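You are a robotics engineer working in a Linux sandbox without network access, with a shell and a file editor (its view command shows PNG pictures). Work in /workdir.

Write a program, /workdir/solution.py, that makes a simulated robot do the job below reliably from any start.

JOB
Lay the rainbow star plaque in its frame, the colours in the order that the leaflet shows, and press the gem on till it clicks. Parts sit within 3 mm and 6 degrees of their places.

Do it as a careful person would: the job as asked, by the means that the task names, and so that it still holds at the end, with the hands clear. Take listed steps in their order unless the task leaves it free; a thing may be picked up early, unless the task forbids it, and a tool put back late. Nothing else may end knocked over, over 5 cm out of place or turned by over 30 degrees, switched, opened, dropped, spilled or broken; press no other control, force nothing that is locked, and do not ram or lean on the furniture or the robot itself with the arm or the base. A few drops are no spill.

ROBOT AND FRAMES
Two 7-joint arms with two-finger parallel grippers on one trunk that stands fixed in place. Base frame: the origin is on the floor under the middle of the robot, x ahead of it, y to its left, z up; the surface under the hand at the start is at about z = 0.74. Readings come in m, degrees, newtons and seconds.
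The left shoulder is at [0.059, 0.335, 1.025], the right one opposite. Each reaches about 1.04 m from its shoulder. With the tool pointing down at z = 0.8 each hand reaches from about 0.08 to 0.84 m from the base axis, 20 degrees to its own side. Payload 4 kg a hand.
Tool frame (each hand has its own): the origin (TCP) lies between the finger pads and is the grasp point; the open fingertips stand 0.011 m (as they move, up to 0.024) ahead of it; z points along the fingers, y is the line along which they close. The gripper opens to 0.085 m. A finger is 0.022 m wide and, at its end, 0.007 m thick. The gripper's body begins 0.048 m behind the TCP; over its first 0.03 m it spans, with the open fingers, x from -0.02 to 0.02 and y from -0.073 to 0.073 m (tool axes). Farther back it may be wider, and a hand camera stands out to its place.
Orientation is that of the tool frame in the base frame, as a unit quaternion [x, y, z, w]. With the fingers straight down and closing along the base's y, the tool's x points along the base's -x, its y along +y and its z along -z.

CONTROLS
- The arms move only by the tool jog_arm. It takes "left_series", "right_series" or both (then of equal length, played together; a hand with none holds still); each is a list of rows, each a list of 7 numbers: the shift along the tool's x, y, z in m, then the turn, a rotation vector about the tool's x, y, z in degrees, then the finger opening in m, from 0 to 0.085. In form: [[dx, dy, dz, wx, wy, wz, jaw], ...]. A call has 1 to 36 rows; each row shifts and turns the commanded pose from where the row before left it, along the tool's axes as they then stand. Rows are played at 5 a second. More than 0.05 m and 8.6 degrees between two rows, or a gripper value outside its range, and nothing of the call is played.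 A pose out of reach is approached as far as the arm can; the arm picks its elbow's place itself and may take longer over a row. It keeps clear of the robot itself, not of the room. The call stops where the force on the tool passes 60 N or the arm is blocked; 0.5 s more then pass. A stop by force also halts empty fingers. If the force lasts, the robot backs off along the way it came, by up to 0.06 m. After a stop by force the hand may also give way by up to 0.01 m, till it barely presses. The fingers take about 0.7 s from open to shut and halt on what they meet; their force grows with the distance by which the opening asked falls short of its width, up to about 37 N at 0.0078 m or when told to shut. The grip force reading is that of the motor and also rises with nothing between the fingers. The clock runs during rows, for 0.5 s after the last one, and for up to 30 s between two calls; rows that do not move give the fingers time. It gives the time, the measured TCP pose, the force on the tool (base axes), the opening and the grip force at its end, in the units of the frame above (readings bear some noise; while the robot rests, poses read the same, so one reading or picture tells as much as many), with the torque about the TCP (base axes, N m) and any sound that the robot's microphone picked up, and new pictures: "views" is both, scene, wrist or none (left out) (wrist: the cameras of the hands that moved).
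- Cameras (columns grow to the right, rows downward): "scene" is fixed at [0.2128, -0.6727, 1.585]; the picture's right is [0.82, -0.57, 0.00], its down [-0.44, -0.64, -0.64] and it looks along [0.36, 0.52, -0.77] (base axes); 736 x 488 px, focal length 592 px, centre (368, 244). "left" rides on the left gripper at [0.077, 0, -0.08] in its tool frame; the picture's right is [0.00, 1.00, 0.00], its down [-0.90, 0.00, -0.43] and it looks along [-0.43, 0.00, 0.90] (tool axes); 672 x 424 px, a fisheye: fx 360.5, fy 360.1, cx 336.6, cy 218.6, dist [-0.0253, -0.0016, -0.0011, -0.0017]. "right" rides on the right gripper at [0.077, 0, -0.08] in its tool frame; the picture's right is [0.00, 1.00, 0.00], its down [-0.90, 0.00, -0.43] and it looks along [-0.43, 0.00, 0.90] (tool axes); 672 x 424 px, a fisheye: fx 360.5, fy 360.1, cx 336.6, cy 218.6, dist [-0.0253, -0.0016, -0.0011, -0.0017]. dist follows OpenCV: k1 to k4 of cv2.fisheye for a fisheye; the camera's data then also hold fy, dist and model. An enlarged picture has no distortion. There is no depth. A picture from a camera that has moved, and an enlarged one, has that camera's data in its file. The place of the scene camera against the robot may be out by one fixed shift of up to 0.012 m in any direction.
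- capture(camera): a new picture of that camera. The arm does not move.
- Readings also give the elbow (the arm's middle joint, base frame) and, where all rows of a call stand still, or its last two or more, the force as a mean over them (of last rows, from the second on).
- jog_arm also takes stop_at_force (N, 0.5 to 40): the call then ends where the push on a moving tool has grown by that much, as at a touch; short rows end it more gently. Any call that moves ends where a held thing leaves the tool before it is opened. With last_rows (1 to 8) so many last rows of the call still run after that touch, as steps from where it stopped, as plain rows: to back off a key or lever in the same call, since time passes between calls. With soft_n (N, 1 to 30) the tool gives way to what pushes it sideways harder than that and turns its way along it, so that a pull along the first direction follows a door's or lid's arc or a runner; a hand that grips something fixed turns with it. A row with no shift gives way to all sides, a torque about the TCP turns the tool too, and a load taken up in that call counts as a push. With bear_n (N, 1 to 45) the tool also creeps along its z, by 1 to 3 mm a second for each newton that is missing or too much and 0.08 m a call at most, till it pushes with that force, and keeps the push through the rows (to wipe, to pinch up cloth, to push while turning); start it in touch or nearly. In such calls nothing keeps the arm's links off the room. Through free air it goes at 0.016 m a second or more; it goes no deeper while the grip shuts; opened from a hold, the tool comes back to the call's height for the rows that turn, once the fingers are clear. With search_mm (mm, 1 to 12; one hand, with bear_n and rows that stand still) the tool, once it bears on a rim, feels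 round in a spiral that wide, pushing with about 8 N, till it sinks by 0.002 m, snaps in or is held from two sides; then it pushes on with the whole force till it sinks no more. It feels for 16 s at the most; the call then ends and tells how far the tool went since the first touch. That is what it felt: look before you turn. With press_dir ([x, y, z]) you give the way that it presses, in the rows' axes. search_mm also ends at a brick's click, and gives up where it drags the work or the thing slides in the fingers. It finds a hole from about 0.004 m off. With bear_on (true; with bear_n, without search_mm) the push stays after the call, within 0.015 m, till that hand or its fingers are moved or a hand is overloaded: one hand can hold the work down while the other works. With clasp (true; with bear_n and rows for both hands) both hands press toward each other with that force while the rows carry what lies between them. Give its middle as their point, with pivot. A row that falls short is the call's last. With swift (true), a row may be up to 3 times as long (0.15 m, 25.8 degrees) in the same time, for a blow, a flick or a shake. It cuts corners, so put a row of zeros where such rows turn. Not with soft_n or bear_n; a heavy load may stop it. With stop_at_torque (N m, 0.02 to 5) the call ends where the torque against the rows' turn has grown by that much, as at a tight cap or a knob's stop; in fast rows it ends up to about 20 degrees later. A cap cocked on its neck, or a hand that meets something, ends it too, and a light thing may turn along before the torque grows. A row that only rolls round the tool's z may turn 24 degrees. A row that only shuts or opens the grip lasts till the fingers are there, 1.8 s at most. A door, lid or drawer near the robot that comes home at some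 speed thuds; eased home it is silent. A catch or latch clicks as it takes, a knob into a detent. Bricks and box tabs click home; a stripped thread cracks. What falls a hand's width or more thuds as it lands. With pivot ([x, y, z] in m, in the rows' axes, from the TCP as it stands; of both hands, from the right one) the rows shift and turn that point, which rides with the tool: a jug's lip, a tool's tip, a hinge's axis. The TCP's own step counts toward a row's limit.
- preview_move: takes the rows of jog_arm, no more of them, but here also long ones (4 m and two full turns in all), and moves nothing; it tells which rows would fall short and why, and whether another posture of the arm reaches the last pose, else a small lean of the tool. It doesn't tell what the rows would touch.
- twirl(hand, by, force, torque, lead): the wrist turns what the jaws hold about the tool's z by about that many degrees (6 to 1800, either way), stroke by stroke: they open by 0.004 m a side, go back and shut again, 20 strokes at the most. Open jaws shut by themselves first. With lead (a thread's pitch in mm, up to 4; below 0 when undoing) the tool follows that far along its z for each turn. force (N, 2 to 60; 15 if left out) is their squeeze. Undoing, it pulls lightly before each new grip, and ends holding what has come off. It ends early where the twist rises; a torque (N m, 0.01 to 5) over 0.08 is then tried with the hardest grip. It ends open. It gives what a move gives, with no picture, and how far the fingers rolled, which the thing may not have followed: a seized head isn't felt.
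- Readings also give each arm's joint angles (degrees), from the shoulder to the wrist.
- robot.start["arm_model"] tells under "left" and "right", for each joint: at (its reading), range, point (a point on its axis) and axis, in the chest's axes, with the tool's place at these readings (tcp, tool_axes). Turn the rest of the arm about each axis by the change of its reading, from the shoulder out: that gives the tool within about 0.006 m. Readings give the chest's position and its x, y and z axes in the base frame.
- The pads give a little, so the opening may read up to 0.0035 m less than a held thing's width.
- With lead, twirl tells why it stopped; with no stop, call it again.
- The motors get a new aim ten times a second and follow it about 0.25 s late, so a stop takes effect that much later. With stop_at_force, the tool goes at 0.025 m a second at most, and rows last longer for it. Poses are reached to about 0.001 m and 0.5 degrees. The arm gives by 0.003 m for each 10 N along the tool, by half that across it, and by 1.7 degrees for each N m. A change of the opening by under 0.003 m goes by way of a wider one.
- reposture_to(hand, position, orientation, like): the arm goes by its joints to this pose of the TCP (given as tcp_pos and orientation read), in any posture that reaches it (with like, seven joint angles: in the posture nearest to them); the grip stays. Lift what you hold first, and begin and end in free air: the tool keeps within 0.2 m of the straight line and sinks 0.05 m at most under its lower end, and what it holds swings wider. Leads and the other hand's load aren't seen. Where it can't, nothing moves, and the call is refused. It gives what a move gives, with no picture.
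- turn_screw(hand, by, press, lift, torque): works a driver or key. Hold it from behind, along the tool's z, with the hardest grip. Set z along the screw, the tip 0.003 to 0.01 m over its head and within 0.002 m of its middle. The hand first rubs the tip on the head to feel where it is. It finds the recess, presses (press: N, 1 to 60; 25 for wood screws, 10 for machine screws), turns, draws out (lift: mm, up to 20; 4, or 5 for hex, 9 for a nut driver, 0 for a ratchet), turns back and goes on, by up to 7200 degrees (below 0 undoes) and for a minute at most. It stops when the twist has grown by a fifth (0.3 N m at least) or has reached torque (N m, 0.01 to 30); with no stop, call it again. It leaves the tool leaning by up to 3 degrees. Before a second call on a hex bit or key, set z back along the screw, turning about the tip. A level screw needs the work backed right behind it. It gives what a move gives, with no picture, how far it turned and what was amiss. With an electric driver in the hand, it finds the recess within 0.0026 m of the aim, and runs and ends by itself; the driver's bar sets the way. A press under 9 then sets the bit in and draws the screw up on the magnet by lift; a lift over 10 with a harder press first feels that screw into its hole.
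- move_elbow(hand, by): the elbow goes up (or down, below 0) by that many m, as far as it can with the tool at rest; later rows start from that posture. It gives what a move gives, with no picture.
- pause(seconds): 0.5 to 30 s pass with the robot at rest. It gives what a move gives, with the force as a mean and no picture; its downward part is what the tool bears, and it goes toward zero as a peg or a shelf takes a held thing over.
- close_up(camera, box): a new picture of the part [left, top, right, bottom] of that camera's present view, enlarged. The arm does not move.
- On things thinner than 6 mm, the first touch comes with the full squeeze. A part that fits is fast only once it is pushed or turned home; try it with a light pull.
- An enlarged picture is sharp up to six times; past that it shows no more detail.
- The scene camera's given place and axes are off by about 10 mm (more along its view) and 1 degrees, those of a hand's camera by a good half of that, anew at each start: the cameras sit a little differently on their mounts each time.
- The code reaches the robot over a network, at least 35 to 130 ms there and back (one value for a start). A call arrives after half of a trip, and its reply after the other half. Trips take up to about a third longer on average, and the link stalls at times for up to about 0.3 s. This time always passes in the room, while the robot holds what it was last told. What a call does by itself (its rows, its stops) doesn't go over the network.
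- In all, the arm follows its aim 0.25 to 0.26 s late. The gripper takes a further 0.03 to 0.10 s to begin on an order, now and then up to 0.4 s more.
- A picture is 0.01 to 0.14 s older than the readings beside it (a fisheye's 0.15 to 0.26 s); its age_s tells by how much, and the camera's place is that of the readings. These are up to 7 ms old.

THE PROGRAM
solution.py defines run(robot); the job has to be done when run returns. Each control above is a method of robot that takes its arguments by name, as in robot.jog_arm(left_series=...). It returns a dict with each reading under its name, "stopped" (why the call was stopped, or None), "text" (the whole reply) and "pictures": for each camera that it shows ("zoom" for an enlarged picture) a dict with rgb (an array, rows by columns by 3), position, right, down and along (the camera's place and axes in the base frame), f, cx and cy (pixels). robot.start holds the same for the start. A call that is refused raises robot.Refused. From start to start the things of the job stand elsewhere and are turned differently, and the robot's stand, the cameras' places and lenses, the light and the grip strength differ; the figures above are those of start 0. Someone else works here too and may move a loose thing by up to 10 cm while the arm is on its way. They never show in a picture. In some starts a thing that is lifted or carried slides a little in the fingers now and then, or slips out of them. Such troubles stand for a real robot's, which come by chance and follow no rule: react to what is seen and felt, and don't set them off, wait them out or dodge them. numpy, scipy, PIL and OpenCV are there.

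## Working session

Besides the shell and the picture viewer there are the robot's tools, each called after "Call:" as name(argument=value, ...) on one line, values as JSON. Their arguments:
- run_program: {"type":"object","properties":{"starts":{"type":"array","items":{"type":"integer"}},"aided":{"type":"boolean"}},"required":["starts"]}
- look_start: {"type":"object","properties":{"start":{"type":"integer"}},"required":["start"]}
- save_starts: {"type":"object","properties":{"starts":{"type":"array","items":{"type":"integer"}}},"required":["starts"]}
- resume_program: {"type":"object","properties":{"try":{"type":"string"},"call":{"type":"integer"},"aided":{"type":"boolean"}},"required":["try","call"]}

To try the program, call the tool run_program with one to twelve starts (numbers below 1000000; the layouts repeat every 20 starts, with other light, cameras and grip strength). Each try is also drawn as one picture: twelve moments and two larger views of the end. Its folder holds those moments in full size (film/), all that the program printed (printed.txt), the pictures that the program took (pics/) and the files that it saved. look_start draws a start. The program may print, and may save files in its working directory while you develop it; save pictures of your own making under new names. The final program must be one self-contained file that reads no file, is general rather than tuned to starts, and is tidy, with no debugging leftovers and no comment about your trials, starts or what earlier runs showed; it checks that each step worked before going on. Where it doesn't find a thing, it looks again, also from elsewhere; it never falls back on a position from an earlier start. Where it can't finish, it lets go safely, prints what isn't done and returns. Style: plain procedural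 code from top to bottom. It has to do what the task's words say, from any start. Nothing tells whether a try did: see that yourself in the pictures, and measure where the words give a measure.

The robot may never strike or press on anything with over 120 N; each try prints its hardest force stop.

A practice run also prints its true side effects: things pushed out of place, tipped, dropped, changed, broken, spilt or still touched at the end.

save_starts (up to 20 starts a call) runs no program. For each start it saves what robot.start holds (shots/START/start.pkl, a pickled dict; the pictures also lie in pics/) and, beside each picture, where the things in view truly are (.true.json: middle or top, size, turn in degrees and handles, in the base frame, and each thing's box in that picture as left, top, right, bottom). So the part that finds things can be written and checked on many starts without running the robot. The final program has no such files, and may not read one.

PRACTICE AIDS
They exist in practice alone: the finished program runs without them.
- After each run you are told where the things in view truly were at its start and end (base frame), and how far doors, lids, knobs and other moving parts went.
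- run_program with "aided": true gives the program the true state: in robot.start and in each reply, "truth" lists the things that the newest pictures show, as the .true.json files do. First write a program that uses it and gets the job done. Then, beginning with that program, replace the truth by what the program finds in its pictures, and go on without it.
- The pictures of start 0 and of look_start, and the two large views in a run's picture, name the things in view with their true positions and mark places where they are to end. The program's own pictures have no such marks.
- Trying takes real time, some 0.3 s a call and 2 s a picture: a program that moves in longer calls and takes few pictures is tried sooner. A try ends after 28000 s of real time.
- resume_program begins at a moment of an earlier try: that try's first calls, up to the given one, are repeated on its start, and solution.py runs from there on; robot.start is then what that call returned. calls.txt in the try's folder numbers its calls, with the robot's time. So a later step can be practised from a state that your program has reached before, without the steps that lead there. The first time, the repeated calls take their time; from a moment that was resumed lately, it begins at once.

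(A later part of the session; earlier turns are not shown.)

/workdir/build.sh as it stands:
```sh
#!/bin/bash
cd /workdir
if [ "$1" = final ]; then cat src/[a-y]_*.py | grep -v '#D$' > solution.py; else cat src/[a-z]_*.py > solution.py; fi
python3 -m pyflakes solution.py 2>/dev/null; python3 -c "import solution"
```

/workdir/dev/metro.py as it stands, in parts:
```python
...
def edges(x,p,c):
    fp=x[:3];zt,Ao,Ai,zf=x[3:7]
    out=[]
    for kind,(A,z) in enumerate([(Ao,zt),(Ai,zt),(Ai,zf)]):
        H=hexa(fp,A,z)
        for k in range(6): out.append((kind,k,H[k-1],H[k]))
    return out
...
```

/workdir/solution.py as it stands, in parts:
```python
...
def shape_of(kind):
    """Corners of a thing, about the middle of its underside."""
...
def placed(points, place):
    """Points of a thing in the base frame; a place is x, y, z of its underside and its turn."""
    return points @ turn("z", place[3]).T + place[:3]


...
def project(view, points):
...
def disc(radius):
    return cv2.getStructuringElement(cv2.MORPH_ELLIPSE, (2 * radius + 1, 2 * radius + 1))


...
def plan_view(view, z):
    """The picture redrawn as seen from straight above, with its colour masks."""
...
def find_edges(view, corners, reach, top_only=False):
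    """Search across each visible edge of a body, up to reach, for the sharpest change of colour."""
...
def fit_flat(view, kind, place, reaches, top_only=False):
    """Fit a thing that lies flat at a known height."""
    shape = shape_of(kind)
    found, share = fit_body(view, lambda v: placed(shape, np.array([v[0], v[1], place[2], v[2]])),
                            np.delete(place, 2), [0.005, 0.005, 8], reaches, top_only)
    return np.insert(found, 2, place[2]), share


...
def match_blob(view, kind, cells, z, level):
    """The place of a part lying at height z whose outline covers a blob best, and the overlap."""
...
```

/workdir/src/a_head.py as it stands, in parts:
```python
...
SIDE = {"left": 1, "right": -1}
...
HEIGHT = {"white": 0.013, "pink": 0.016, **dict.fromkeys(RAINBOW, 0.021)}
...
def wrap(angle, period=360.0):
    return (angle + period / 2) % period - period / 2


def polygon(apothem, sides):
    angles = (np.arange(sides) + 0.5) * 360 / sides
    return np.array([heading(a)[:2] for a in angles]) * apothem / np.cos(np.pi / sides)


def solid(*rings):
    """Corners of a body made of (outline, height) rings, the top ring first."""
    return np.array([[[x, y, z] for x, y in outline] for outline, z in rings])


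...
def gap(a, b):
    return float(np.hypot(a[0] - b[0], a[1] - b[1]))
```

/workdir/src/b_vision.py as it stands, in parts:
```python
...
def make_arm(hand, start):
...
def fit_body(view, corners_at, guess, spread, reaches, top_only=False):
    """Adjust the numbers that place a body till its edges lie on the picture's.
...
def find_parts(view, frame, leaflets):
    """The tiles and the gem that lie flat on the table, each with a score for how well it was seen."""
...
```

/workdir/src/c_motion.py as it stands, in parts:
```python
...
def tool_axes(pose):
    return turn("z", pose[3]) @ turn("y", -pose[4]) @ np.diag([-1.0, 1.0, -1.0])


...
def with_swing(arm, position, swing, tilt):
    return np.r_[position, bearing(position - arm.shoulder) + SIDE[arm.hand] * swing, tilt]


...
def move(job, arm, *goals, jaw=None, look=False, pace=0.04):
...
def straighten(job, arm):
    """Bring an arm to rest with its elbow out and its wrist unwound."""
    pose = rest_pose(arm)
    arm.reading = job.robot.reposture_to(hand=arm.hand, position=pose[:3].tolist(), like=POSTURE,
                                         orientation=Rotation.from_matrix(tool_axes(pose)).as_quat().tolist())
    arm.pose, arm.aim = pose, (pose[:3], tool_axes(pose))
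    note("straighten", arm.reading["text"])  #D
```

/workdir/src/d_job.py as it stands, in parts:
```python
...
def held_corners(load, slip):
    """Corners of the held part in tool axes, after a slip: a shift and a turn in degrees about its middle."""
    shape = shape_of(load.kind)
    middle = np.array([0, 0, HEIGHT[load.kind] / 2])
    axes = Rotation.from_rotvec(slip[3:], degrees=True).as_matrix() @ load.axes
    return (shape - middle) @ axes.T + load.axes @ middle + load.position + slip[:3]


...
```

View /workdir/pics/m.png

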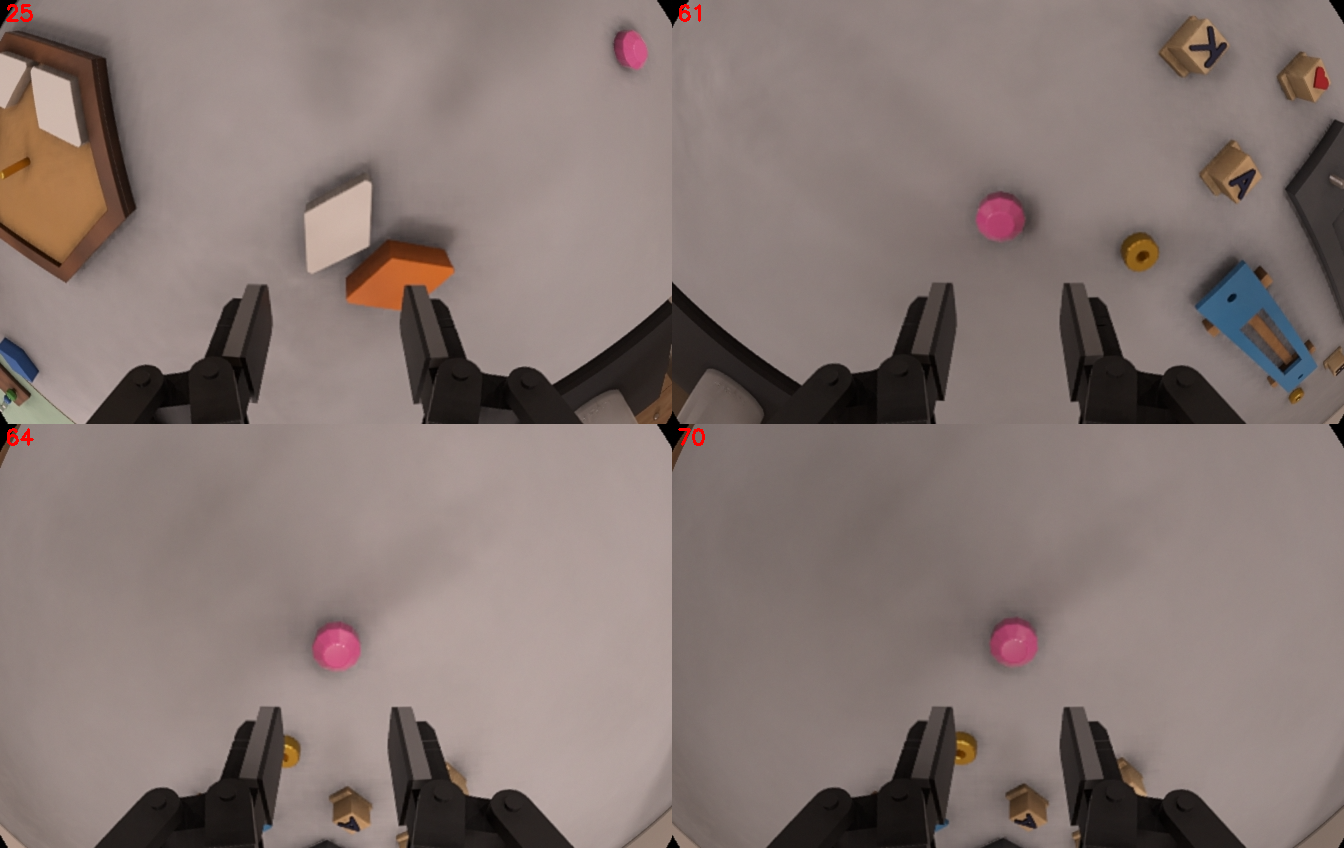

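```bash
cd /workdir && cat > dev/h.py <<'E'
import sys,pickle,numpy as np,cv2
sys.path.insert(0,'/workdir')
import solution as S
from types import SimpleNamespace as NS
def load(d,n):
    v=pickle.load(open(f'/workdir/{d}/v{int(n):03d}.pkl','rb'))
    arm=NS(hand=v['hand'],camera_place=v['camera_place'],camera_axes=v['camera_axes'],mount=v['mount'],cast=v['cast'],load=NS(**v['load']) if v['load'] else None)
    view=NS(arm=arm,picture=v['picture'],tcp=v['tcp'],tool=v['tool'],rgb=v['picture']['rgb'].astype(np.float32)/255)
    arm.view=view
    return view,v
def draw(view,corners_list,zoom=4,pad=25,box=None,edges=None):
    px=[S.project(view,c.reshape(-1,3)).reshape(c.shape[:-1]+(2,)) for c in corners_list]
    allp=np.vstack([p.reshape(-1,2) for p in px])
    l,t=np.maximum(allp.min(0)-pad,0).astype(int); r,b=(allp.max(0)+pad).astype(int)
    if box: l,t,r,b=box
    im=cv2.resize(view.picture['rgb'][t:b,l:r],None,fx=zoom,fy=zoom,interpolation=cv2.INTER_CUBIC).copy()
    for p in px:
        for ring in p:
            q=((ring-[l,t]+0.5)*zoom-0.5)
            cv2.polylines(im,[np.round(q*16).astype(np.int32)],True,(0,255,0),1,cv2.LINE_AA,4)
    if edges is not None:
        for q in edges.pixels:
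            cv2.circle(im,tuple(np.round(((q-[l,t]+0.5)*zoom-0.5)).astype(int)),1,(255,255,0),-1)
    return im
def mont(ims,name='m',c=3):
    H=max(i.shape[0] for i in ims);W=max(i.shape[1] for i in ims)
    ims=[np.pad(i,((0,H-i.shape[0]),(0,W-i.shape[1]),(0,0))) for i in ims]
    while len(ims)%c: ims.append(ims[0]*0)
    cv2.imwrite(f'/workdir/pics/{name}.png',np.vstack([np.hstack(ims[i:i+c]) for i in range(0,len(ims),c)])[...,::-1])
E
cat > dev/t1.py <<'E'
from h import *
ims=[]
for n,kind in ((25,'white'),(61,'pink'),(64,'pink'),(70,'pink')):
    view,v=load('runs/008_start0',n)
    level=S.TABLE+.011
    rgb,masks=S.plan_view(view,level)
    mask = cv2.morphologyEx(masks[kind].astype(np.uint8), cv2.MORPH_CLOSE, S.disc(3 if kind == "pink" else 0))
    mask = cv2.morphologyEx(mask, cv2.MORPH_OPEN, S.disc(2))
    count, labels, stats, _ = cv2.connectedComponentsWithStats(mask)
    for l in range(1,count):
        if stats[l,4]<60 or stats[l,4]>1000: continue
        place,ov=S.match_blob(view,kind,np.argwhere(labels==l),S.TABLE,level)
        p2,sh=S.fit_flat(view,kind,place,(.003,.002,.001))
        print(n,stats[l,4],place,round(ov,2),p2,round(sh,2))
        if ov>.5: ims.append(draw(view,[S.placed(S.shape_of(kind),p2)],5,12,edges=S.find_edges(view,S.placed(S.shape_of(kind),p2),.001)))
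    print([(t['name'],t['centre'],t.get('size'),t.get('yaw')) for t in v['truth'] if 'gem' in t['name'] or (n==25 and 'white' in t['name'])])
mont(ims)
E
cd dev && python3 t1.py
```

```text
25 115 [ 0.284 -0.173  0.74  24.   ] 0.31 [ 0.283 -0.172  0.74  26.796] 0.11
25 603 [ 0.46  -0.453  0.74  42.   ] 0.47 [ 0.46  -0.452  0.74  40.404] 0.14
25 624 [  0.453  -0.215   0.74  120.   ] 0.44 [  0.455  -0.218   0.74  115.602] 0.38
25 478 [ 0.515  0.246  0.74  12.   ] 0.62 [ 0.513  0.246  0.74  20.395] 0.52
25 77 [0.564 0.141 0.74  0.   ] 0.21 [0.564 0.144 0.74  5.124] 0.19
25 416 [ 0.622 -0.138  0.74   0.   ] 0.87 [ 0.62  -0.137  0.74  -2.676] 0.44
25 86 [ 0.614 -0.209  0.74  78.   ] 0.23 [ 0.613 -0.206  0.74  66.472] 0.1
25 152 [ 0.667 -0.116  0.74  72.   ] 0.4 [ 0.665 -0.116  0.74  76.328] 0.28
[('centre gem', [0.453, -0.439, 0.748], [0.026, 0.026, 0.016], -142.0)]
61 127 [ 0.453 -0.439  0.74   0.   ] 0.75 [ 0.453 -0.439  0.74  12.04 ] 0.53
[('centre gem', [0.453, -0.439, 0.748], [0.026, 0.026, 0.016], -142.0)]
64 130 [ 0.452 -0.438  0.74   0.   ] 0.73 [ 0.453 -0.439  0.74  12.034] 0.52
[('centre gem', [0.453, -0.439, 0.748], [0.026, 0.026, 0.016], -142.0)]
70 129 [ 0.452 -0.438  0.74   0.   ] 0.75 [ 0.453 -0.439  0.74  13.766] 0.59
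[('centre gem', [0.453, -0.439, 0.748], [0.026, 0.026, 0.016], -142.0)]
```

View /workdir/pics/m.png

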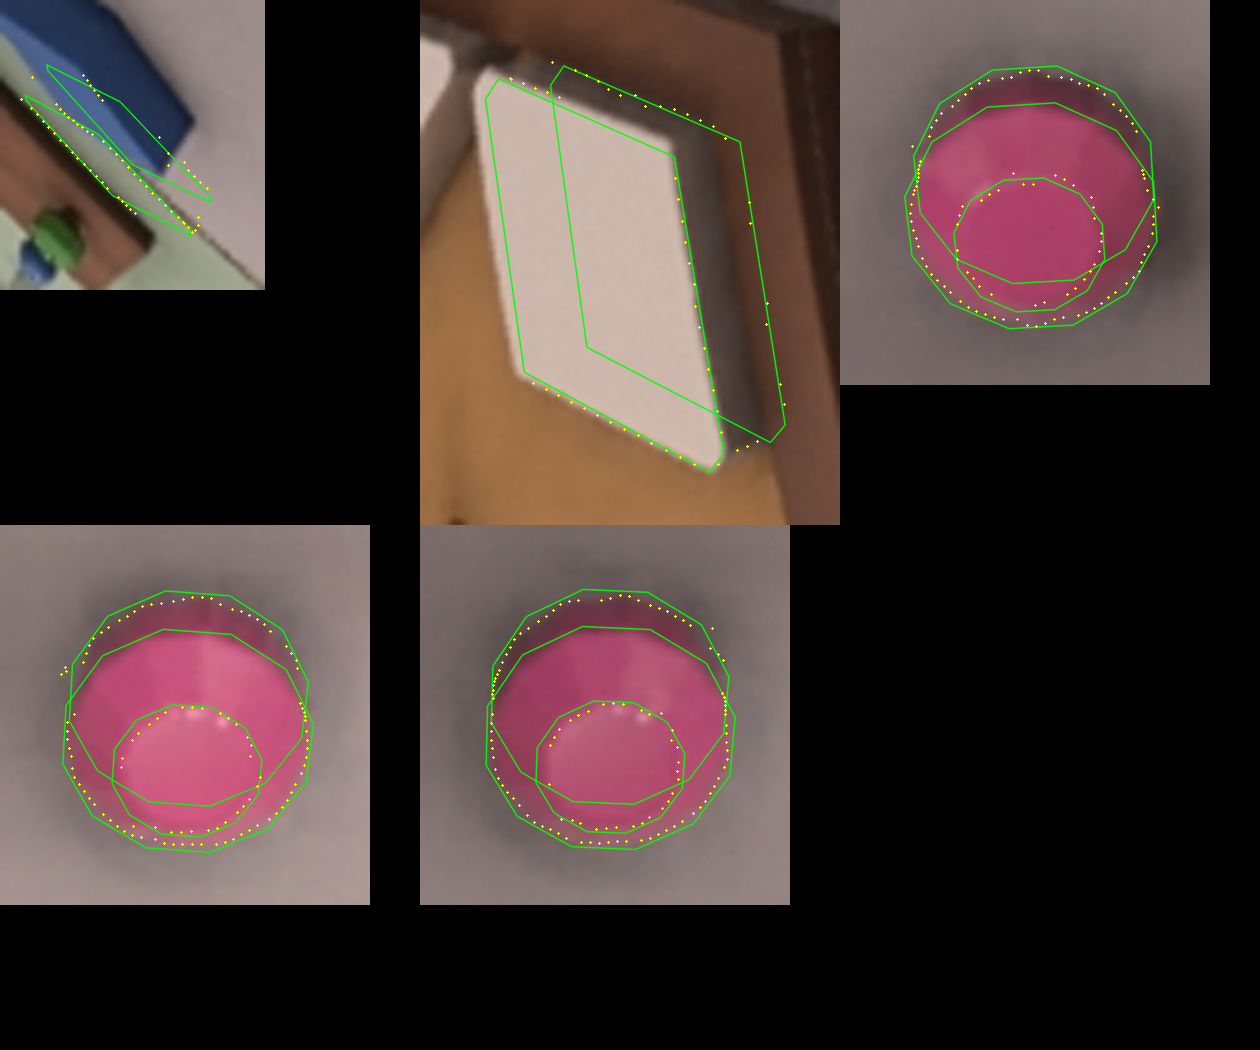

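```bash
cd /workdir/runs/008_start0 && grep -n "lowered" log.txt | cut -c1-120; awk '/plan orange/{f=1} f&&/plan yellow/{exit} f' log.txt | cut -c1-230 | grep -v "^left\|^right\|^chest\|inspect" | head -50
```

```text
120:[33 116] lowered white 0 1.8 2.5 [ 0.591 -0.204  2.497]
143:[45 144] lowered white 0 1.8 1.5 [-0.929 -0.886  1.497]
167:[57 171] lowered white 0 1.8 1.5 [ 0.318 -0.655  1.501]
198:[72 207] lowered white 0 1.8 3.2 [-0.621 -0.723  3.199]
224:[84 236] lowered white 0 1.8 2.2 [-0.     0.277  2.207]
260:[101 284] lowered white 0 1.8 1.7 [0.392 0.737 1.681]
288:[113 311] lowered red 0 1.8 11.6 [ 0.503  0.325 11.644]
296:[117 319] lowered red 1 1.8 11.1 [ 0.834  1.327 11.144]
304:[121 328] lowered red 2 1.8 1.0 [ 0.116 -0.042  1.049]
333:[133 354] lowered orange 0 1.8 11.6 [ 0.406 -0.13  11.603]
341:[137 362] lowered orange 1 8.3 11.5 [ 0.731 -0.127 11.503]
349:[141 371] lowered orange 2 1.8 1.8 [-0.25   0.578  1.803]
379:[153 399] lowered yellow 0 1.8 11.7 [ 0.691  0.274 11.699]
387:[157 408] lowered yellow 1 1.8 1.0 [-0.277  0.411  0.999]
418:[169 437] lowered green 0 1.8 0.2 [-0.692  0.135  0.21 ]
452:[182 471] lowered blue 0 1.8 11.5 [-0.222 -1.407 11.492]
460:[186 480] lowered blue 1 1.8 2.5 [ 0.791 -1.163  2.492]
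495:[199 513] lowered purple 0 10.8 11.5 [ 0.487  1.12  11.5  ]
[125 334] plan orange [ 0.414 -0.236  0.74  73.407] right {'angle': -30, 'width': 0.0341, 'tilt': 0, 'height': np.float64(0.013200000000000002), 'shift': np.float64(0.002), 'cost': 0.25} [   0.413   -0.238    0.776 -136.593    0. 
[125 334] travel right 1 0.002
[126 338]   mv r [   0.413   -0.238    0.846 -136.593    0.   ] [1.4 1.5 0.3] [-0.1 -0.1  0. ] w 0.0479 F [0.1, -0.7, -0.1] j7 50.3 ez 1.4003  VIEW42 
[126 338] seen orange [ 0.414 -0.237  0.74  72.907] (np.float64(0.9022869022869023), 0.9887640449438202)
[126 338] plan orange [ 0.414 -0.237  0.74  72.907] right {'angle': -30, 'width': 0.0341, 'tilt': 0, 'height': np.float64(0.013200000000000002), 'shift': np.float64(0.002), 'cost': 0.25} [   0.413   -0.238    0.776 -137.093    0. 
[127 340]   mv r [   0.413   -0.238    0.79  -137.093    0.   ] [-0.4  0.   1.1] [-0.2 -0.2  0.5] w 0.0479 F [-0.6, 0.2, -0.3] j7 55.8 ez 1.3749   
[128 343]   mv r [   0.413   -0.238    0.776 -137.093    0.   ] [ 0.9 -0.2  0.5] [-0.1 -0.1  0. ] w 0.0479 F [0.3, 0.5, 0.9] j7 56.6 ez 1.3696 {'stop_at_force': 3.0}  
[129 344]   mv r [   0.413   -0.238    0.776 -137.093    0.   ] [ 1.  -0.2  0.7] [-0.1 -0.1  0. ] w 0.0346 F [-0.3, 0.2, 0.8] j7 56.6 ez 1.3696   
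[129 344] gripped 0.0346 37.6 [ 1.36  -0.    37.199] -0.8690091496684538
[130 346]   mv r [   0.413   -0.238    0.822 -137.093    0.   ] [ 1.  -1.2 -0.1] [-0.1 -0.1  0. ] w 0.0346 F [-0.4, 0.1, 0.7] j7 52.9 ez 1.3879   
[130 346] travel right 1 0.002
[131 349]   mv r [  0.63   -0.115   0.823 -91.308  -0.065] [-0.3  0.7  1.9] [0.  0.1 0. ] w 0.0341 F [0.0, -1.0, 0.2] j7 77.1 ez 1.2799  VIEW43 
[131 349] frame [ 0.746 -0.272  0.126] 0.75
[131 349] load [ 0.637  0.657  0.11   0.041 -0.242  0.137] 0.63 free [-1.05   0.223  2.213  0.055 -1.808  0.047] 0.98
[132 350]   mv r [  0.631  -0.116   0.818 -91.183  -0.065] [0.6 0.3 0.5] [ 0.   0.1 -0.1] w 0.0341 F [-0.5, 0.2, -0.6] j7 77.3 ez 1.2749   
[133 354]   mv r [  0.631  -0.116   0.789 -91.183  -0.065] [ 0.4 -0.1  9.8] [ 0.   0.1 -0.1] w 0.0341 F [0.0, 0.1, 0.1] j7 77.5 ez 1.2684 {'stop_at_force': 3.0}  stopped in row 16 (right hand): the force on the tool changed by as 
[133 354] lowered orange 0 1.8 11.6 [ 0.406 -0.13  11.603]
[134 355]   mv r [  0.631  -0.116   0.823 -91.183  -0.065] [ 1.8 -0.5 -0.2] [ 0.   0.1 -0.1] w 0.0341 F [-0.1, -0.5, 0.0] j7 77.1 ez 1.2789   
[134 355] travel right 1 0.002
[135 356]   mv r [  0.631  -0.116   0.823 -91.183  -0.065] [ 1.7 -0.6 -0.5] [ 0.   0.1 -0.1] w 0.0341 F [1.0, 0.0, -1.1] j7 77.1 ez 1.2789  VIEW44 
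[135 356] frame [-0.22  -0.094 -0.008] 0.76
[135 356] load [ 0.007  0.67   0.087  0.053 -0.264  0.072] 0.64 free [-1.676  0.215  2.198  0.077 -1.815  0.008] 0.98
[136 358]   mv r [  0.631  -0.116   0.818 -91.19   -0.065] [ 1.2 -0.8 -1.2] [ 0.   0.1 -0.1] w 0.0341 F [0.2, 0.1, -0.6] j7 77.1 ez 1.2747   
[137 362]   mv r [  0.631  -0.116   0.795 -91.19   -0.065] [ 0.7 -0.1  3.2] [ 0.   0.2 -0.1] w 0.0341 F [-0.9, 0.2, 1.1] j7 77.2 ez 1.2666 {'stop_at_force': 3.0}  stopped in row 17 (right hand): the force on the tool changed by as
[137 362] lowered orange 1 8.3 11.5 [ 0.731 -0.127 11.503]
[138 364]   mv r [  0.631  -0.116   0.823 -91.19   -0.065] [ 0.9  0.7 -0.8] [ 0.   0.1 -0.1] w 0.0341 F [0.7, 0.2, 0.1] j7 76.7 ez 1.2738   
[138 364] travel right 1 0.002
[139 365]   mv r [  0.631  -0.116   0.823 -91.19   -0.065] [ 1.1 -1.  -0.5] [ 0.   0.1 -0.1] w 0.0341 F [-0.1, 0.0, -0.2] j7 76.8 ez 1.2787  VIEW45 
[139 365] frame [-0.145  0.062  0.223] 0.72
[139 365] load [ 0.033  0.643  0.093  0.04  -0.2    0.148] 0.63 free [-1.724  0.224  2.235  0.075 -1.854 -0.045] 0.99
[140 366]   mv r [  0.631  -0.116   0.818 -90.967  -0.065] [ 0.1 -0.3  0.8] [0.  0.1 0.2] w 0.0341 F [-0.9, -0.4, 0.1] j7 77.2 ez 1.2743   
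[141 371]   mv r [  0.631  -0.116   0.789 -90.967  -0.065] [-0.3  0.6  0. ] [0.  0.2 0.2] w 0.0341 F [-0.3, -0.1, 0.5] j7 77.3 ez 1.2663 {'stop_at_force': 3.0}  
[141 371] lowered orange 2 1.8 1.8 [-0.25   0.578  1.803]
[142 372]   mv r [  0.631  -0.117   0.789 -90.967  -0.065] [ 0.3 -0.1 -0.3] [0.  0.1 0.2] w 0.0341 F [0.5, 1.6, 0.2] j7 77.5 ez 1.2616   
[143 373]   mv r [  0.631  -0.117   0.789 -90.967  -0.065] [ 0.4 -0.2 -0.3] [0.  0.1 0.2] w 0.0408 F [-0.5, 0.0, -0.6] j7 77.5 ez 1.2616   
[144 375]   mv r [  0.631  -0.117   0.809 -90.967  -0.065] [-0.5 -0.4  0.5] [0.  0.1 0.2] w 0.0408 F [-1.4, 0.3, 0.9] j7 77.1 ez 1.2732   
[145 377]   mv r [  0.631  -0.117   0.859 -90.967  -0.065] [-1.  -0.1 -1.2] [-0.2 -0.2  0.2] w 0.0853 F [-0.3, 0.1, 0.5] j7 75.9 ez 1.2907  VIEW46 
[145 377] frame [ 0.402 -0.734 -0.25 ] 0.9
```

```bash
cd /workdir && cat src/a_head.py src/b_vision.py src/c_motion.py src/z_dev.py > solution.py && cat >> solution.py <<'E'
def run(robot):
    job = SimpleNamespace(robot=robot, arms=[make_arm(hand, robot.start) for hand in SIDE], busy=None, frame=np.zeros(4), slots=[], leaflets=[])
    arm = job.arms[1]
    straighten(job, arm)
    pose = with_swing(arm, np.array([0.62, -0.12, 0.92]), 110, 0)
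    move(job, arm, pose, jaw=0.034)
    out = open("exp.txt", "w")
    axes = tool_axes(pose)
    cmd = arm.aim[0].copy(); axes = arm.aim[1]
    def step(d, rows=1, still=0, tag="", **kw):
        nonlocal cmd
        d = np.array(d) / 1000
        r = robot.jog_arm(right_series=[[*map(float, d @ axes / rows), 0, 0, 0, 0.034]] * rows + [[0, 0, 0, 0, 0, 0, 0.034]] * still, **kw)
        cmd = cmd + d
        print(tag, d * 1000, np.round((np.array(r["right_tcp_pos"]) - cmd) * 1000, 1), r["right_joint angles"], file=out)
    for k in range(3): step([0, 0, 0], tag="still")
    for k in range(6): step([0.4, 0, 0], tag="x")
    for k in range(6): step([-0.4, 0, 0], tag="-x")
    for k in range(6): step([0, 0.4, 0], tag="y")
    for k in range(6): step([0, -0.4, 0], tag="-y")
    for k in range(10): step([0, 0, -2], rows=2, tag="z")
    for k in range(3):
        step([0, 0, 20], rows=3, tag="up")
        step([0, 0, -20], rows=14, tag="down")
    for k in range(3):
        step([0, 0, 20], rows=3, tag="up")
        step([0, 0, -20], rows=14, tag="downG", stop_at_force=3)
    for k in range(3):
        step([0, 0, 5], rows=1, tag="up")
        step([0, 0, -5], rows=1, tag="down")
E
```

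```text
(no output)
```

Call:
run_program(starts=[0])

```text
start 0: the program ran to its end; ended at 69 s after 57 calls; force stops 0; side effects: none; picture: runs/009_start0/film.png
truly, at the start (base frame, m): plaque frame middle [0.614, -0.08, 0.759], turned -90.0 degrees; low diamond tile middle [0.378, 0.112, 0.746], turned 110.0 degrees; tall diamond tile middle [0.634, 0.117, 0.75], turned 165.0 degrees; low diamond tile middle [0.371, 0.211, 0.746], turned 114.0 degrees; tall diamond tile middle [0.414, -0.237, 0.75], turned -107.0 degrees; low diamond tile middle [0.5, 0.09, 0.746], turned -125.0 degrees; tall diamond tile middle [0.387, 0.038, 0.75], turned 6.0 degrees; low diamond tile middle [0.453, -0.148, 0.746], turned 112.0 degrees; tall diamond tile middle [0.756, -0.373, 0.75], turned 51.0 degrees; low diamond tile middle [0.514, -0.245, 0.746], turned -28.0 degrees; tall diamond tile middle [0.531, 0.193, 0.75], turned 6.0 degrees; low diamond tile middle [0.538, -0.339, 0.746], turned 30.0 degrees; tall diamond tile middle [0.699, -0.282, 0.75], turned -33.0 degrees; centre gem middle [0.453, -0.439, 0.748], turned -142.0 degrees; faceted bead middle [0.509, 0.324, 0.76], turned -90.0 degrees; large bead middle [0.559, 0.324, 0.763], turned -90.0 degrees
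truly, at the end (base frame, m): plaque frame middle [0.614, -0.08, 0.759], turned -90.0 degrees; low diamond tile middle [0.378, 0.112, 0.746], turned 110.0 degrees; tall diamond tile middle [0.634, 0.117, 0.75], turned 165.0 degrees; low diamond tile middle [0.371, 0.211, 0.746], turned 114.0 degrees; tall diamond tile middle [0.414, -0.237, 0.75], turned -107.0 degrees; low diamond tile middle [0.5, 0.09, 0.746], turned -125.0 degrees; tall diamond tile middle [0.387, 0.038, 0.75], turned 6.0 degrees; low diamond tile middle [0.453, -0.148, 0.746], turned 112.0 degrees; tall diamond tile middle [0.756, -0.373, 0.75], turned 51.0 degrees; low diamond tile middle [0.514, -0.245, 0.746], turned -28.0 degrees; tall diamond tile middle [0.531, 0.193, 0.75], turned 6.0 degrees; low diamond tile middle [0.538, -0.339, 0.746], turned 30.0 degrees; tall diamond tile middle [0.699, -0.282, 0.75], turned -33.0 degrees; centre gem middle [0.453, -0.439, 0.748], turned -142.0 degrees; leaflet middle [0.83, -0.012, 0.873], turned -96.0 degrees; faceted bead middle [0.509, 0.324, 0.76], turned -90.0 degrees
```

```bash
cd /workdir && cut -c1-110 runs/009_start0/exp.txt
```

```text
still [0. 0. 0.] [ 0.6  0.8 -0.6] [10.9, 47.3, -21.5, 61.1, 16.3, 74.5, 60.7]
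still [0. 0. 0.] [ 0.6  0.8 -0.7] [10.9, 47.3, -21.5, 61.1, 16.3, 74.5, 60.7]
still [0. 0. 0.] [ 0.6  0.9 -0.7] [10.9, 47.3, -21.5, 61.1, 16.3, 74.5, 60.7]
x [0.4 0.  0. ] [ 0.3  0.8 -0.7] [10.9, 47.3, -21.5, 61.1, 16.3, 74.5, 60.7]
x [0.4 0.  0. ] [0.6 0.1 0.3] [10.9, 47.3, -21.5, 60.8, 16.3, 74.7, 60.8]
x [0.4 0.  0. ] [0.1 0.2 0.1] [10.9, 47.3, -21.5, 60.8, 16.3, 74.7, 60.8]
x [0.4 0.  0. ] [-0.3  0.3  1.5] [10.9, 47.3, -21.5, 60.7, 16.3, 74.8, 60.9]
x [0.4 0.  0. ] [ 0.5 -0.4  0.6] [10.8, 47.4, -21.5, 60.5, 16.3, 74.9, 61.0]
x [0.4 0.  0. ] [ 0.1 -0.3  0.6] [10.8, 47.4, -21.5, 60.5, 16.3, 74.9, 61.0]
-x [-0.4  0.   0. ] [ 0.5 -0.3  0.7] [10.8, 47.4, -21.5, 60.5, 16.3, 74.9, 61.0]
-x [-0.4  0.   0. ] [0.1 0.3 0.5] [10.9, 47.4, -21.5, 60.7, 16.3, 74.8, 60.9]
-x [-0.4  0.   0. ] [0.6 0.2 0.6] [10.9, 47.3, -21.5, 60.7, 16.3, 74.8, 60.9]
-x [-0.4  0.   0. ] [ 0.5 -0.7  0.5] [10.8, 47.2, -21.5, 60.9, 16.3, 74.7, 60.9]
-x [-0.4  0.   0. ] [0.1 0.1 0.8] [10.8, 47.1, -21.5, 61.1, 16.3, 74.6, 60.8]
-x [-0.4  0.   0. ] [-0.5  0.5  0.6] [10.9, 47.1, -21.5, 61.3, 16.3, 74.5, 60.7]
y [0.  0.4 0. ] [-0.5 -0.   0.7] [10.9, 47.1, -21.5, 61.3, 16.3, 74.5, 60.7]
y [0.  0.4 0. ] [0.1 0.8 1.5] [11.0, 47.1, -21.5, 60.9, 16.2, 74.8, 60.7]
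y [0.  0.4 0. ] [ 1.  -0.5  1.7] [10.9, 47.2, -21.5, 60.8, 16.3, 74.8, 60.8]
y [0.  0.4 0. ] [ 0.1 -0.1  1.4] [11.0, 47.1, -21.5, 61.0, 16.2, 74.7, 60.7]
y [0.  0.4 0. ] [0.5 0.3 0.5] [11.1, 47.3, -21.5, 60.8, 16.3, 74.7, 60.6]
y [0.  0.4 0. ] [-0.3  0.3  0.3] [11.1, 47.2, -21.5, 61.0, 16.3, 74.6, 60.5]
-y [ 0.  -0.4  0. ] [0.5 0.4 0.7] [11.1, 47.3, -21.5, 60.8, 16.3, 74.7, 60.6]
-y [ 0.  -0.4  0. ] [-0.1 -0.2  0.4] [11.0, 47.2, -21.5, 61.1, 16.3, 74.6, 60.7]
-y [ 0.  -0.4  0. ] [-0.6 -0.7  0.3] [10.9, 47.1, -21.5, 61.3, 16.2, 74.5, 60.7]
-y [ 0.  -0.4  0. ] [-0.6 -0.2  0.3] [10.9, 47.1, -21.5, 61.3, 16.2, 74.5, 60.7]
-y [ 0.  -0.4  0. ] [ 0.3 -0.4  0.6] [10.8, 47.1, -21.5, 61.1, 16.3, 74.6, 60.8]
-y [ 0.  -0.4  0. ] [0.3 0.1 0.6] [10.8, 47.1, -21.5, 61.1, 16.3, 74.6, 60.8]
z [ 0.  0. -2.] [0.4 0.3 0.1] [10.8, 47.3, -21.5, 61.3, 16.3, 74.3, 60.7]
z [ 0.  0. -2.] [-0.2 -0.7 -0.5] [10.7, 47.3, -21.5, 61.8, 16.3, 73.8, 60.7]
z [ 0.  0. -2.] [-0.1 -0.7  0.9] [10.7, 47.3, -21.5, 61.9, 16.3, 73.7, 60.7]
z [ 0.  0. -2.] [ 0.2 -0.2  0.3] [10.8, 47.5, -21.4, 62.0, 16.4, 73.4, 60.7]
z [ 0.  0. -2.] [ 0.5 -0.   0.4] [10.8, 47.7, -21.4, 62.0, 16.4, 73.2, 60.6]
z [ 0.  0. -2.] [ 0.3 -0.   1.2] [10.8, 47.7, -21.4, 62.2, 16.4, 73.0, 60.6]
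z [ 0.  0. -2.] [ 0.6 -0.1 -0.2] [10.8, 47.9, -21.3, 62.5, 16.5, 72.5, 60.5]
z [ 0.  0. -2.] [ 0.4 -0.2  0.7] [10.8, 47.9, -21.3, 62.6, 16.5, 72.4, 60.5]
z [ 0.  0. -2.] [0.7 0.1 0. ] [10.8, 48.1, -21.3, 62.8, 16.6, 72.1, 60.5]
z [ 0.  0. -2.] [0.8 0.3 0.9] [10.8, 48.2, -21.3, 62.8, 16.6, 71.9, 60.4]
up [ 0.  0. 20.] [-0.2  1.7  1.4] [11.0, 47.1, -21.5, 61.1, 16.2, 74.6, 60.7]
down [  0.   0. -20.] [0.2 0.6 0.5] [10.8, 48.1, -21.2, 63.0, 16.5, 71.8, 60.4]
up [ 0.  0. 20.] [ 0.2 -1.5  1.5] [10.7, 47.0, -21.5, 61.2, 16.2, 74.6, 61.0]
down [  0.   0. -20.] [ 0.1 -0.   0.9] [10.8, 48.1, -21.2, 63.0, 16.5, 71.8, 60.5]
up [ 0.  0. 20.] [0.5 0.4 2. ] [10.9, 47.1, -21.4, 60.9, 16.1, 74.8, 60.9]
down [  0.   0. -20.] [0.  0.7 1.5] [10.9, 48.1, -21.2, 62.9, 16.5, 71.9, 60.4]
up [ 0.  0. 20.] [0.9 1.5 1.5] [11.1, 47.2, -21.3, 60.8, 16.1, 74.8, 60.8]
downG [  0.   0. -20.] [0.3 0.5 2.7] [10.9, 48.0, -21.1, 62.8, 16.4, 72.1, 60.5]
up [ 0.  0. 20.] [ 1.3 -0.3  3.6] [10.9, 47.1, -21.3, 60.6, 16.0, 75.1, 61.1]
downG [  0.   0. -20.] [ 0.  -1.1  2.1] [10.8, 47.9, -21.1, 63.0, 16.4, 71.9, 60.6]
up [ 0.  0. 20.] [ 0.  -0.2  2.7] [10.9, 47.0, -21.3, 61.0, 16.0, 74.8, 61.0]
downG [  0.   0. -20.] [-0.1 -0.3  3.6] [10.8, 47.9, -21.1, 62.9, 16.3, 72.1, 60.6]
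up [0. 0. 5.] [-0.2  1.4  3.7] [11.0, 47.6, -21.1, 62.4, 16.2, 72.8, 60.6]
down [ 0.  0. -5.] [ 0.5 -0.7  3.6] [10.8, 47.9, -21.1, 62.7, 16.3, 72.2, 60.7]
up [0. 0. 5.] [-0.1 -0.4  4.3] [10.8, 47.6, -21.1, 62.4, 16.2, 72.8, 60.7]
down [ 0.  0. -5.] [ 0.2 -0.7  4.7] [10.8, 47.8, -21.1, 62.7, 16.3, 72.3, 60.7]
up [0. 0. 5.] [0.5 0.2 4.9] [10.9, 47.6, -21.1, 62.2, 16.2, 73.0, 60.7]
down [ 0.  0. -5.] [ 0.1 -1.4  4.3] [10.8, 47.8, -21.0, 62.9, 16.3, 72.2, 60.7]
```

```bash
cd /workdir && ./build.sh && cat > dev/t2.py <<'E'
from h import *
import glob
np.set_printoptions(suppress=True,precision=2,linewidth=200)
def tile(kind,a,b,c):
    def inset(d):
        w=0.0197-d/np.cos(np.pi/6); L=0.031-c
        return np.array([[L,-(w-L*np.tan(np.pi/6))],[L,w-L*np.tan(np.pi/6)],[0,w],[-L,w-L*np.tan(np.pi/6)],[-L,-(w-L*np.tan(np.pi/6))],[0,-w]])
    return S.solid((inset(a),S.HEIGHT[kind]),(inset(b),0))
ims=[]
for n in range(14,73):
    view,v=load('runs/008_start0',n)
    L=view.arm.load
    if L and L.kind!='pink':
        def corners(p):
            sh=tile(L.kind,p[4],p[5],p[6]); mid=np.array([0,0,S.HEIGHT[L.kind]/2])
            axes=S.Rotation.from_rotvec([0,p[2],p[3]],degrees=True).as_matrix()@L.axes
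            return ((sh-mid)@axes.T+L.axes@mid+L.position+[p[0],p[1],0])@view.tool.T+view.tcp
        p,sh=S.fit_body(view,corners,np.zeros(7),[.003,.001,5,1,.001,.001,.001],(.002,.001,.0006,.0006))
        print(n,view.arm.hand[0],L.kind,L.position*1000,p*[1e3,1e3,1,1,1e3,1e3,1e3],round(sh,2))
        if n in (19,43,72,48): ims.append(draw(view,[corners(p)],3,12,edges=S.find_edges(view,corners(p),.0006)))
    elif L:
        ims.append(draw(view,[S.held_corners(L,np.zeros(6))@view.tool.T+view.tcp],5,22))
mont(ims,c=2)
E
cd dev && python3 t2.py
```

```text
17 r white [-1.13 -0.   30.4 ] [ 0.47  0.28 -3.06 -0.46  0.53  0.77  0.7 ] 0.95
20 r white [-0.36  0.   30.2 ] [ 0.11  0.36 -0.74  0.86  0.48  0.28  0.15] 0.99
23 r white [-0.3  0.  28.6] [ 0.33  0.36 -0.77  0.77  0.49  0.16  0.24] 0.96
27 r white [-0.17  0.   28.1 ] [ 0.35  0.44 -1.71  0.55  0.51  0.49  0.31] 0.93
30 r white [ 0.1 -0.  29.4] [ 1.78  0.48 -2.31  1.31  0.37  0.62  0.31] 0.97
35 r white [ 4.01  0.   28.3 ] [ 0.67  0.34 -0.27  0.57  0.42  0.25  0.19] 0.99
38 r red [-3.24 -0.   37.61] [ 0.77  0.33 -0.55  0.14  0.43  0.26  0.48] 0.96
39 r red [-2.93  0.   37.61] [ 0.46  0.35 -0.75  0.18  0.44  0.24  0.54] 0.95
40 r red [-2.92  0.   37.61] [ 0.47  0.35 -0.56  0.16  0.43  0.29  0.52] 0.96
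43 r orange [ 1.36 -0.   37.2 ] [ 0.71  0.3  -2.39 -0.24  0.47  0.41  0.67] 1.0
44 r orange [ 2.   0.  37.2] [ 0.05  0.32 -2.47 -0.37  0.46  0.39  0.66] 0.99
45 r orange [ 2.   0.  37.2] [ 0.03  0.33 -2.53 -0.44  0.47  0.4   0.67] 0.99
48 r yellow [ 1.9  0.  37.3] [ 1.06  0.26 -0.64 -0.28  0.46  0.4   0.21] 0.94
49 r yellow [ 2.37  0.   37.3 ] [ 0.58  0.26 -0.7  -0.29  0.45  0.39  0.25] 0.96
52 r green [-3.31  0.   36.46] [ 0.63  0.31 -1.13 -0.11  0.55  0.24  0.37] 0.96
55 l blue [ 3.37 -0.   36.76] [ 0.63 -0.57 -0.37 -0.91  0.47  0.26  0.34] 0.96
56 l blue [ 3.51 -0.   36.76] [ 0.5  -0.58 -0.36 -0.89  0.48  0.28  0.32] 0.97
59 r purple [-0.38 -0.   34.7 ] [ 0.46  0.37 -0.47  0.4   0.53  0.19  0.49] 0.99
```

View /workdir/pics/m.png

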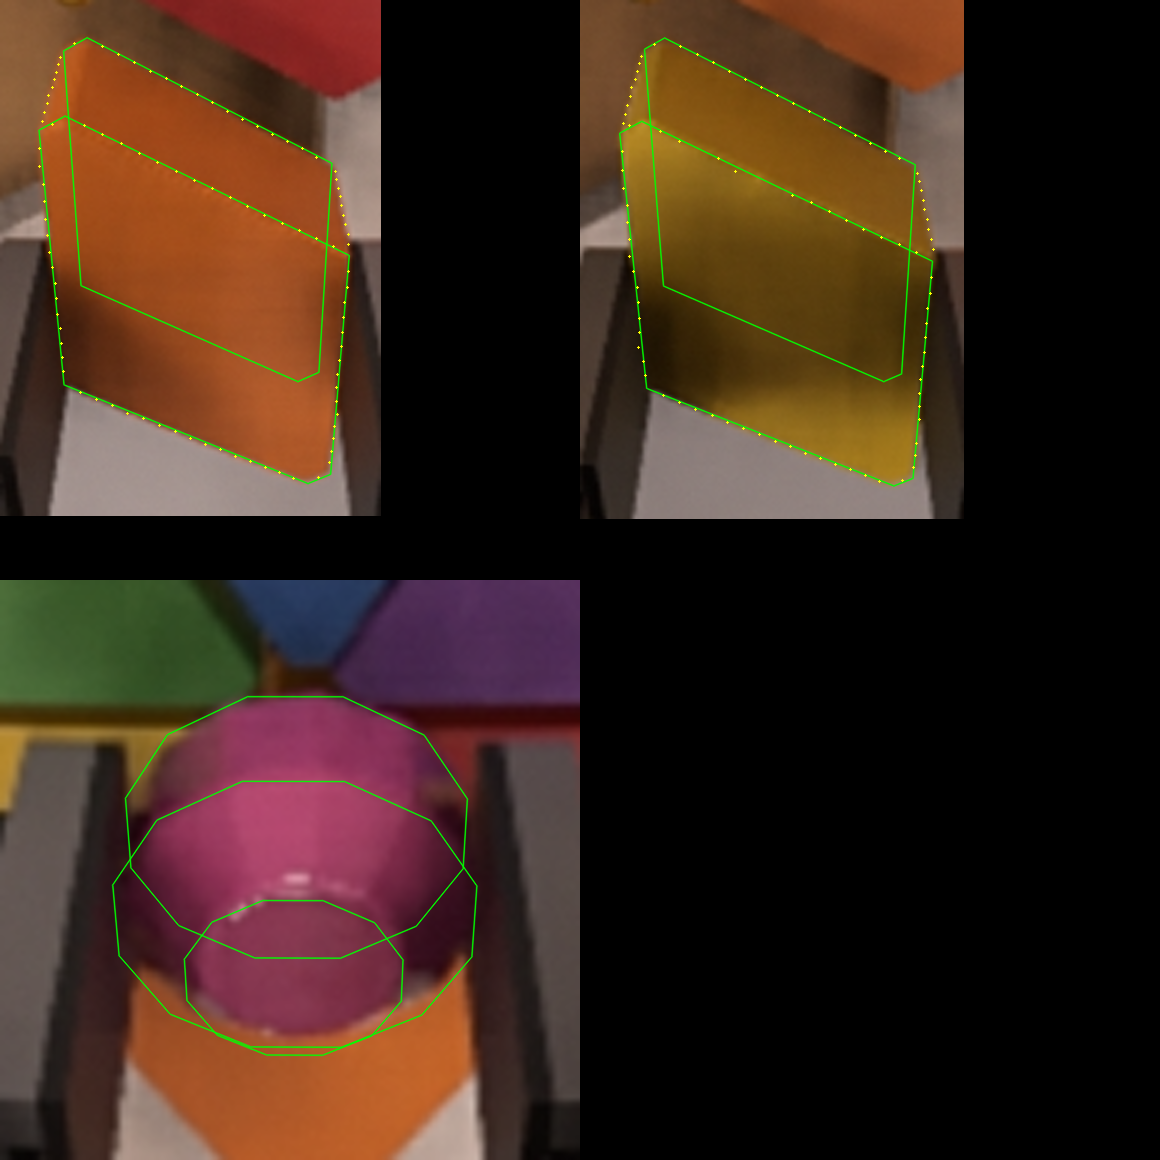

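```bash
cd /workdir/dev && cat > t3.py <<'E'
from h import *
exec(open('t2.py').read().split('ims=[]')[0])
ims=[]
for n in range(14,73):
    view,v=load('runs/008_start0',n)
    if view.arm.load or abs(view.tcp[2]-0.845)>0.02: continue
    for part in S.find_parts(view,v['frame'],v['leaflets']):
        if S.gap(part.place,view.tcp)>0.04 or part.kind=='pink': continue
        def corners(p): return S.placed(tile(part.kind,p[3],p[4],p[5]),np.array([p[0],p[1],S.TABLE,p[2]]))
        p,sh=S.fit_body(view,corners,np.r_[np.delete(part.place,2),0,0,0],[.003,.003,3,.001,.001,.001],(.001,.0008,.0008))
        t=min(v['truth'],key=lambda t:S.gap(t['centre'],p))
        print(n,part.kind,p[3:]*1e3,round(sh,2),(p[:2]-t['centre'][:2])*1e3,round(S.wrap(p[2]-t['yaw'],180),1) if 'yaw' in t else t.keys())
def gem(p): return S.solid((S.polygon(p[0],12),0.016),(S.polygon(p[1],12),p[3]),(S.polygon(p[2],12),0))
for n in (61,64,67,70):
    view,v=load('runs/008_start0',n)
    for a in (0,10,20):
        corners=lambda p:S.placed(gem(p[3:]),np.array([p[0],p[1],S.TABLE,p[2]]))
        p,sh=S.fit_body(view,corners,[.453,-.439,a,.007,.012,.012,.01],[.003,.003,10,.001,.001,.001,.002],(.002,.001,.001))
        print(n,p*[1e3,1e3,1,1e3,1e3,1e3,1e3],round(sh,2))
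    ims.append(draw(view,[corners(p)],8,8))
    ims.append(draw(view,[corners(p)*np.nan_to_num(1)],8,8)*0+cv2.resize(ims[-1],None,fx=1,fy=1)*0)
mont(ims[::2],c=2)
E
python3 t3.py
```

```text
15 white [0.19 0.23 0.01] 0.87 [-0.58  0.72] 0.4
16 white [0.18 0.63 0.09] 0.97 [-0.19  0.18] -0.3
19 white [ 0.22  0.57 -0.18] 0.91 [0.67 0.89] -0.0
22 white [0.13 0.64 0.03] 0.93 [0.13 0.56] -0.2
26 white [0.19 0.24 0.09] 0.94 [ 0.73 -0.19] -0.5
29 white [ 0.11  0.23 -0.03] 0.92 [-0.26 -0.38] -0.3
34 white [0.21 0.44 0.05] 0.92 [0.01 0.37] -0.0
37 red [0.18 0.4  0.43] 1.0 [ 0.3  -0.53] -0.0
42 orange [0.17 0.5  0.52] 0.98 [0.54 0.62] 0.0
47 yellow [0.24 0.57 0.24] 0.99 [-0.76 -0.1 ] -0.5
51 green [0.25 0.26 0.44] 0.95 [-0.03 -0.29] -0.2
54 blue [0.09 0.12 0.44] 0.98 [-0.32  0.43] 0.6
58 purple [0.2  0.48 0.39] 0.95 [-0.63 -0.09] 0.1
61 [ 453.4  -438.95   -6.6     7.16   12.03   11.17   11.3 ] 0.92
61 [ 453.34 -438.99   20.79    7.22   12.04   11.31   11.24] 0.93
61 [ 453.4  -438.96   23.13    7.17   12.03   11.18   11.31] 0.92
64 [ 453.22 -439.16   -4.29    6.66   12.03   11.92    9.53] 0.85
64 [ 453.04 -438.99    3.21    6.81   11.9    11.75   10.29] 0.88
64 [ 453.28 -439.27   24.08    6.56   12.06   12.      9.23] 0.81
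67 [ 453.05 -438.88   -5.84    6.88   11.92   11.77   10.17] 0.8
67 [ 452.49 -438.52   10.28    6.38   11.8    11.3    11.69] 0.81
67 [ 453.06 -438.91   23.61    6.84   11.92   11.81   10.13] 0.8
70 [ 452.94 -439.28   -6.95    6.69   11.94   11.92    9.78] 0.87
70 [ 452.85 -439.26   12.78    6.77   11.99   11.89    9.87] 0.86
70 [ 452.95 -439.32   22.22    6.67   11.95   11.94    9.68] 0.86
```

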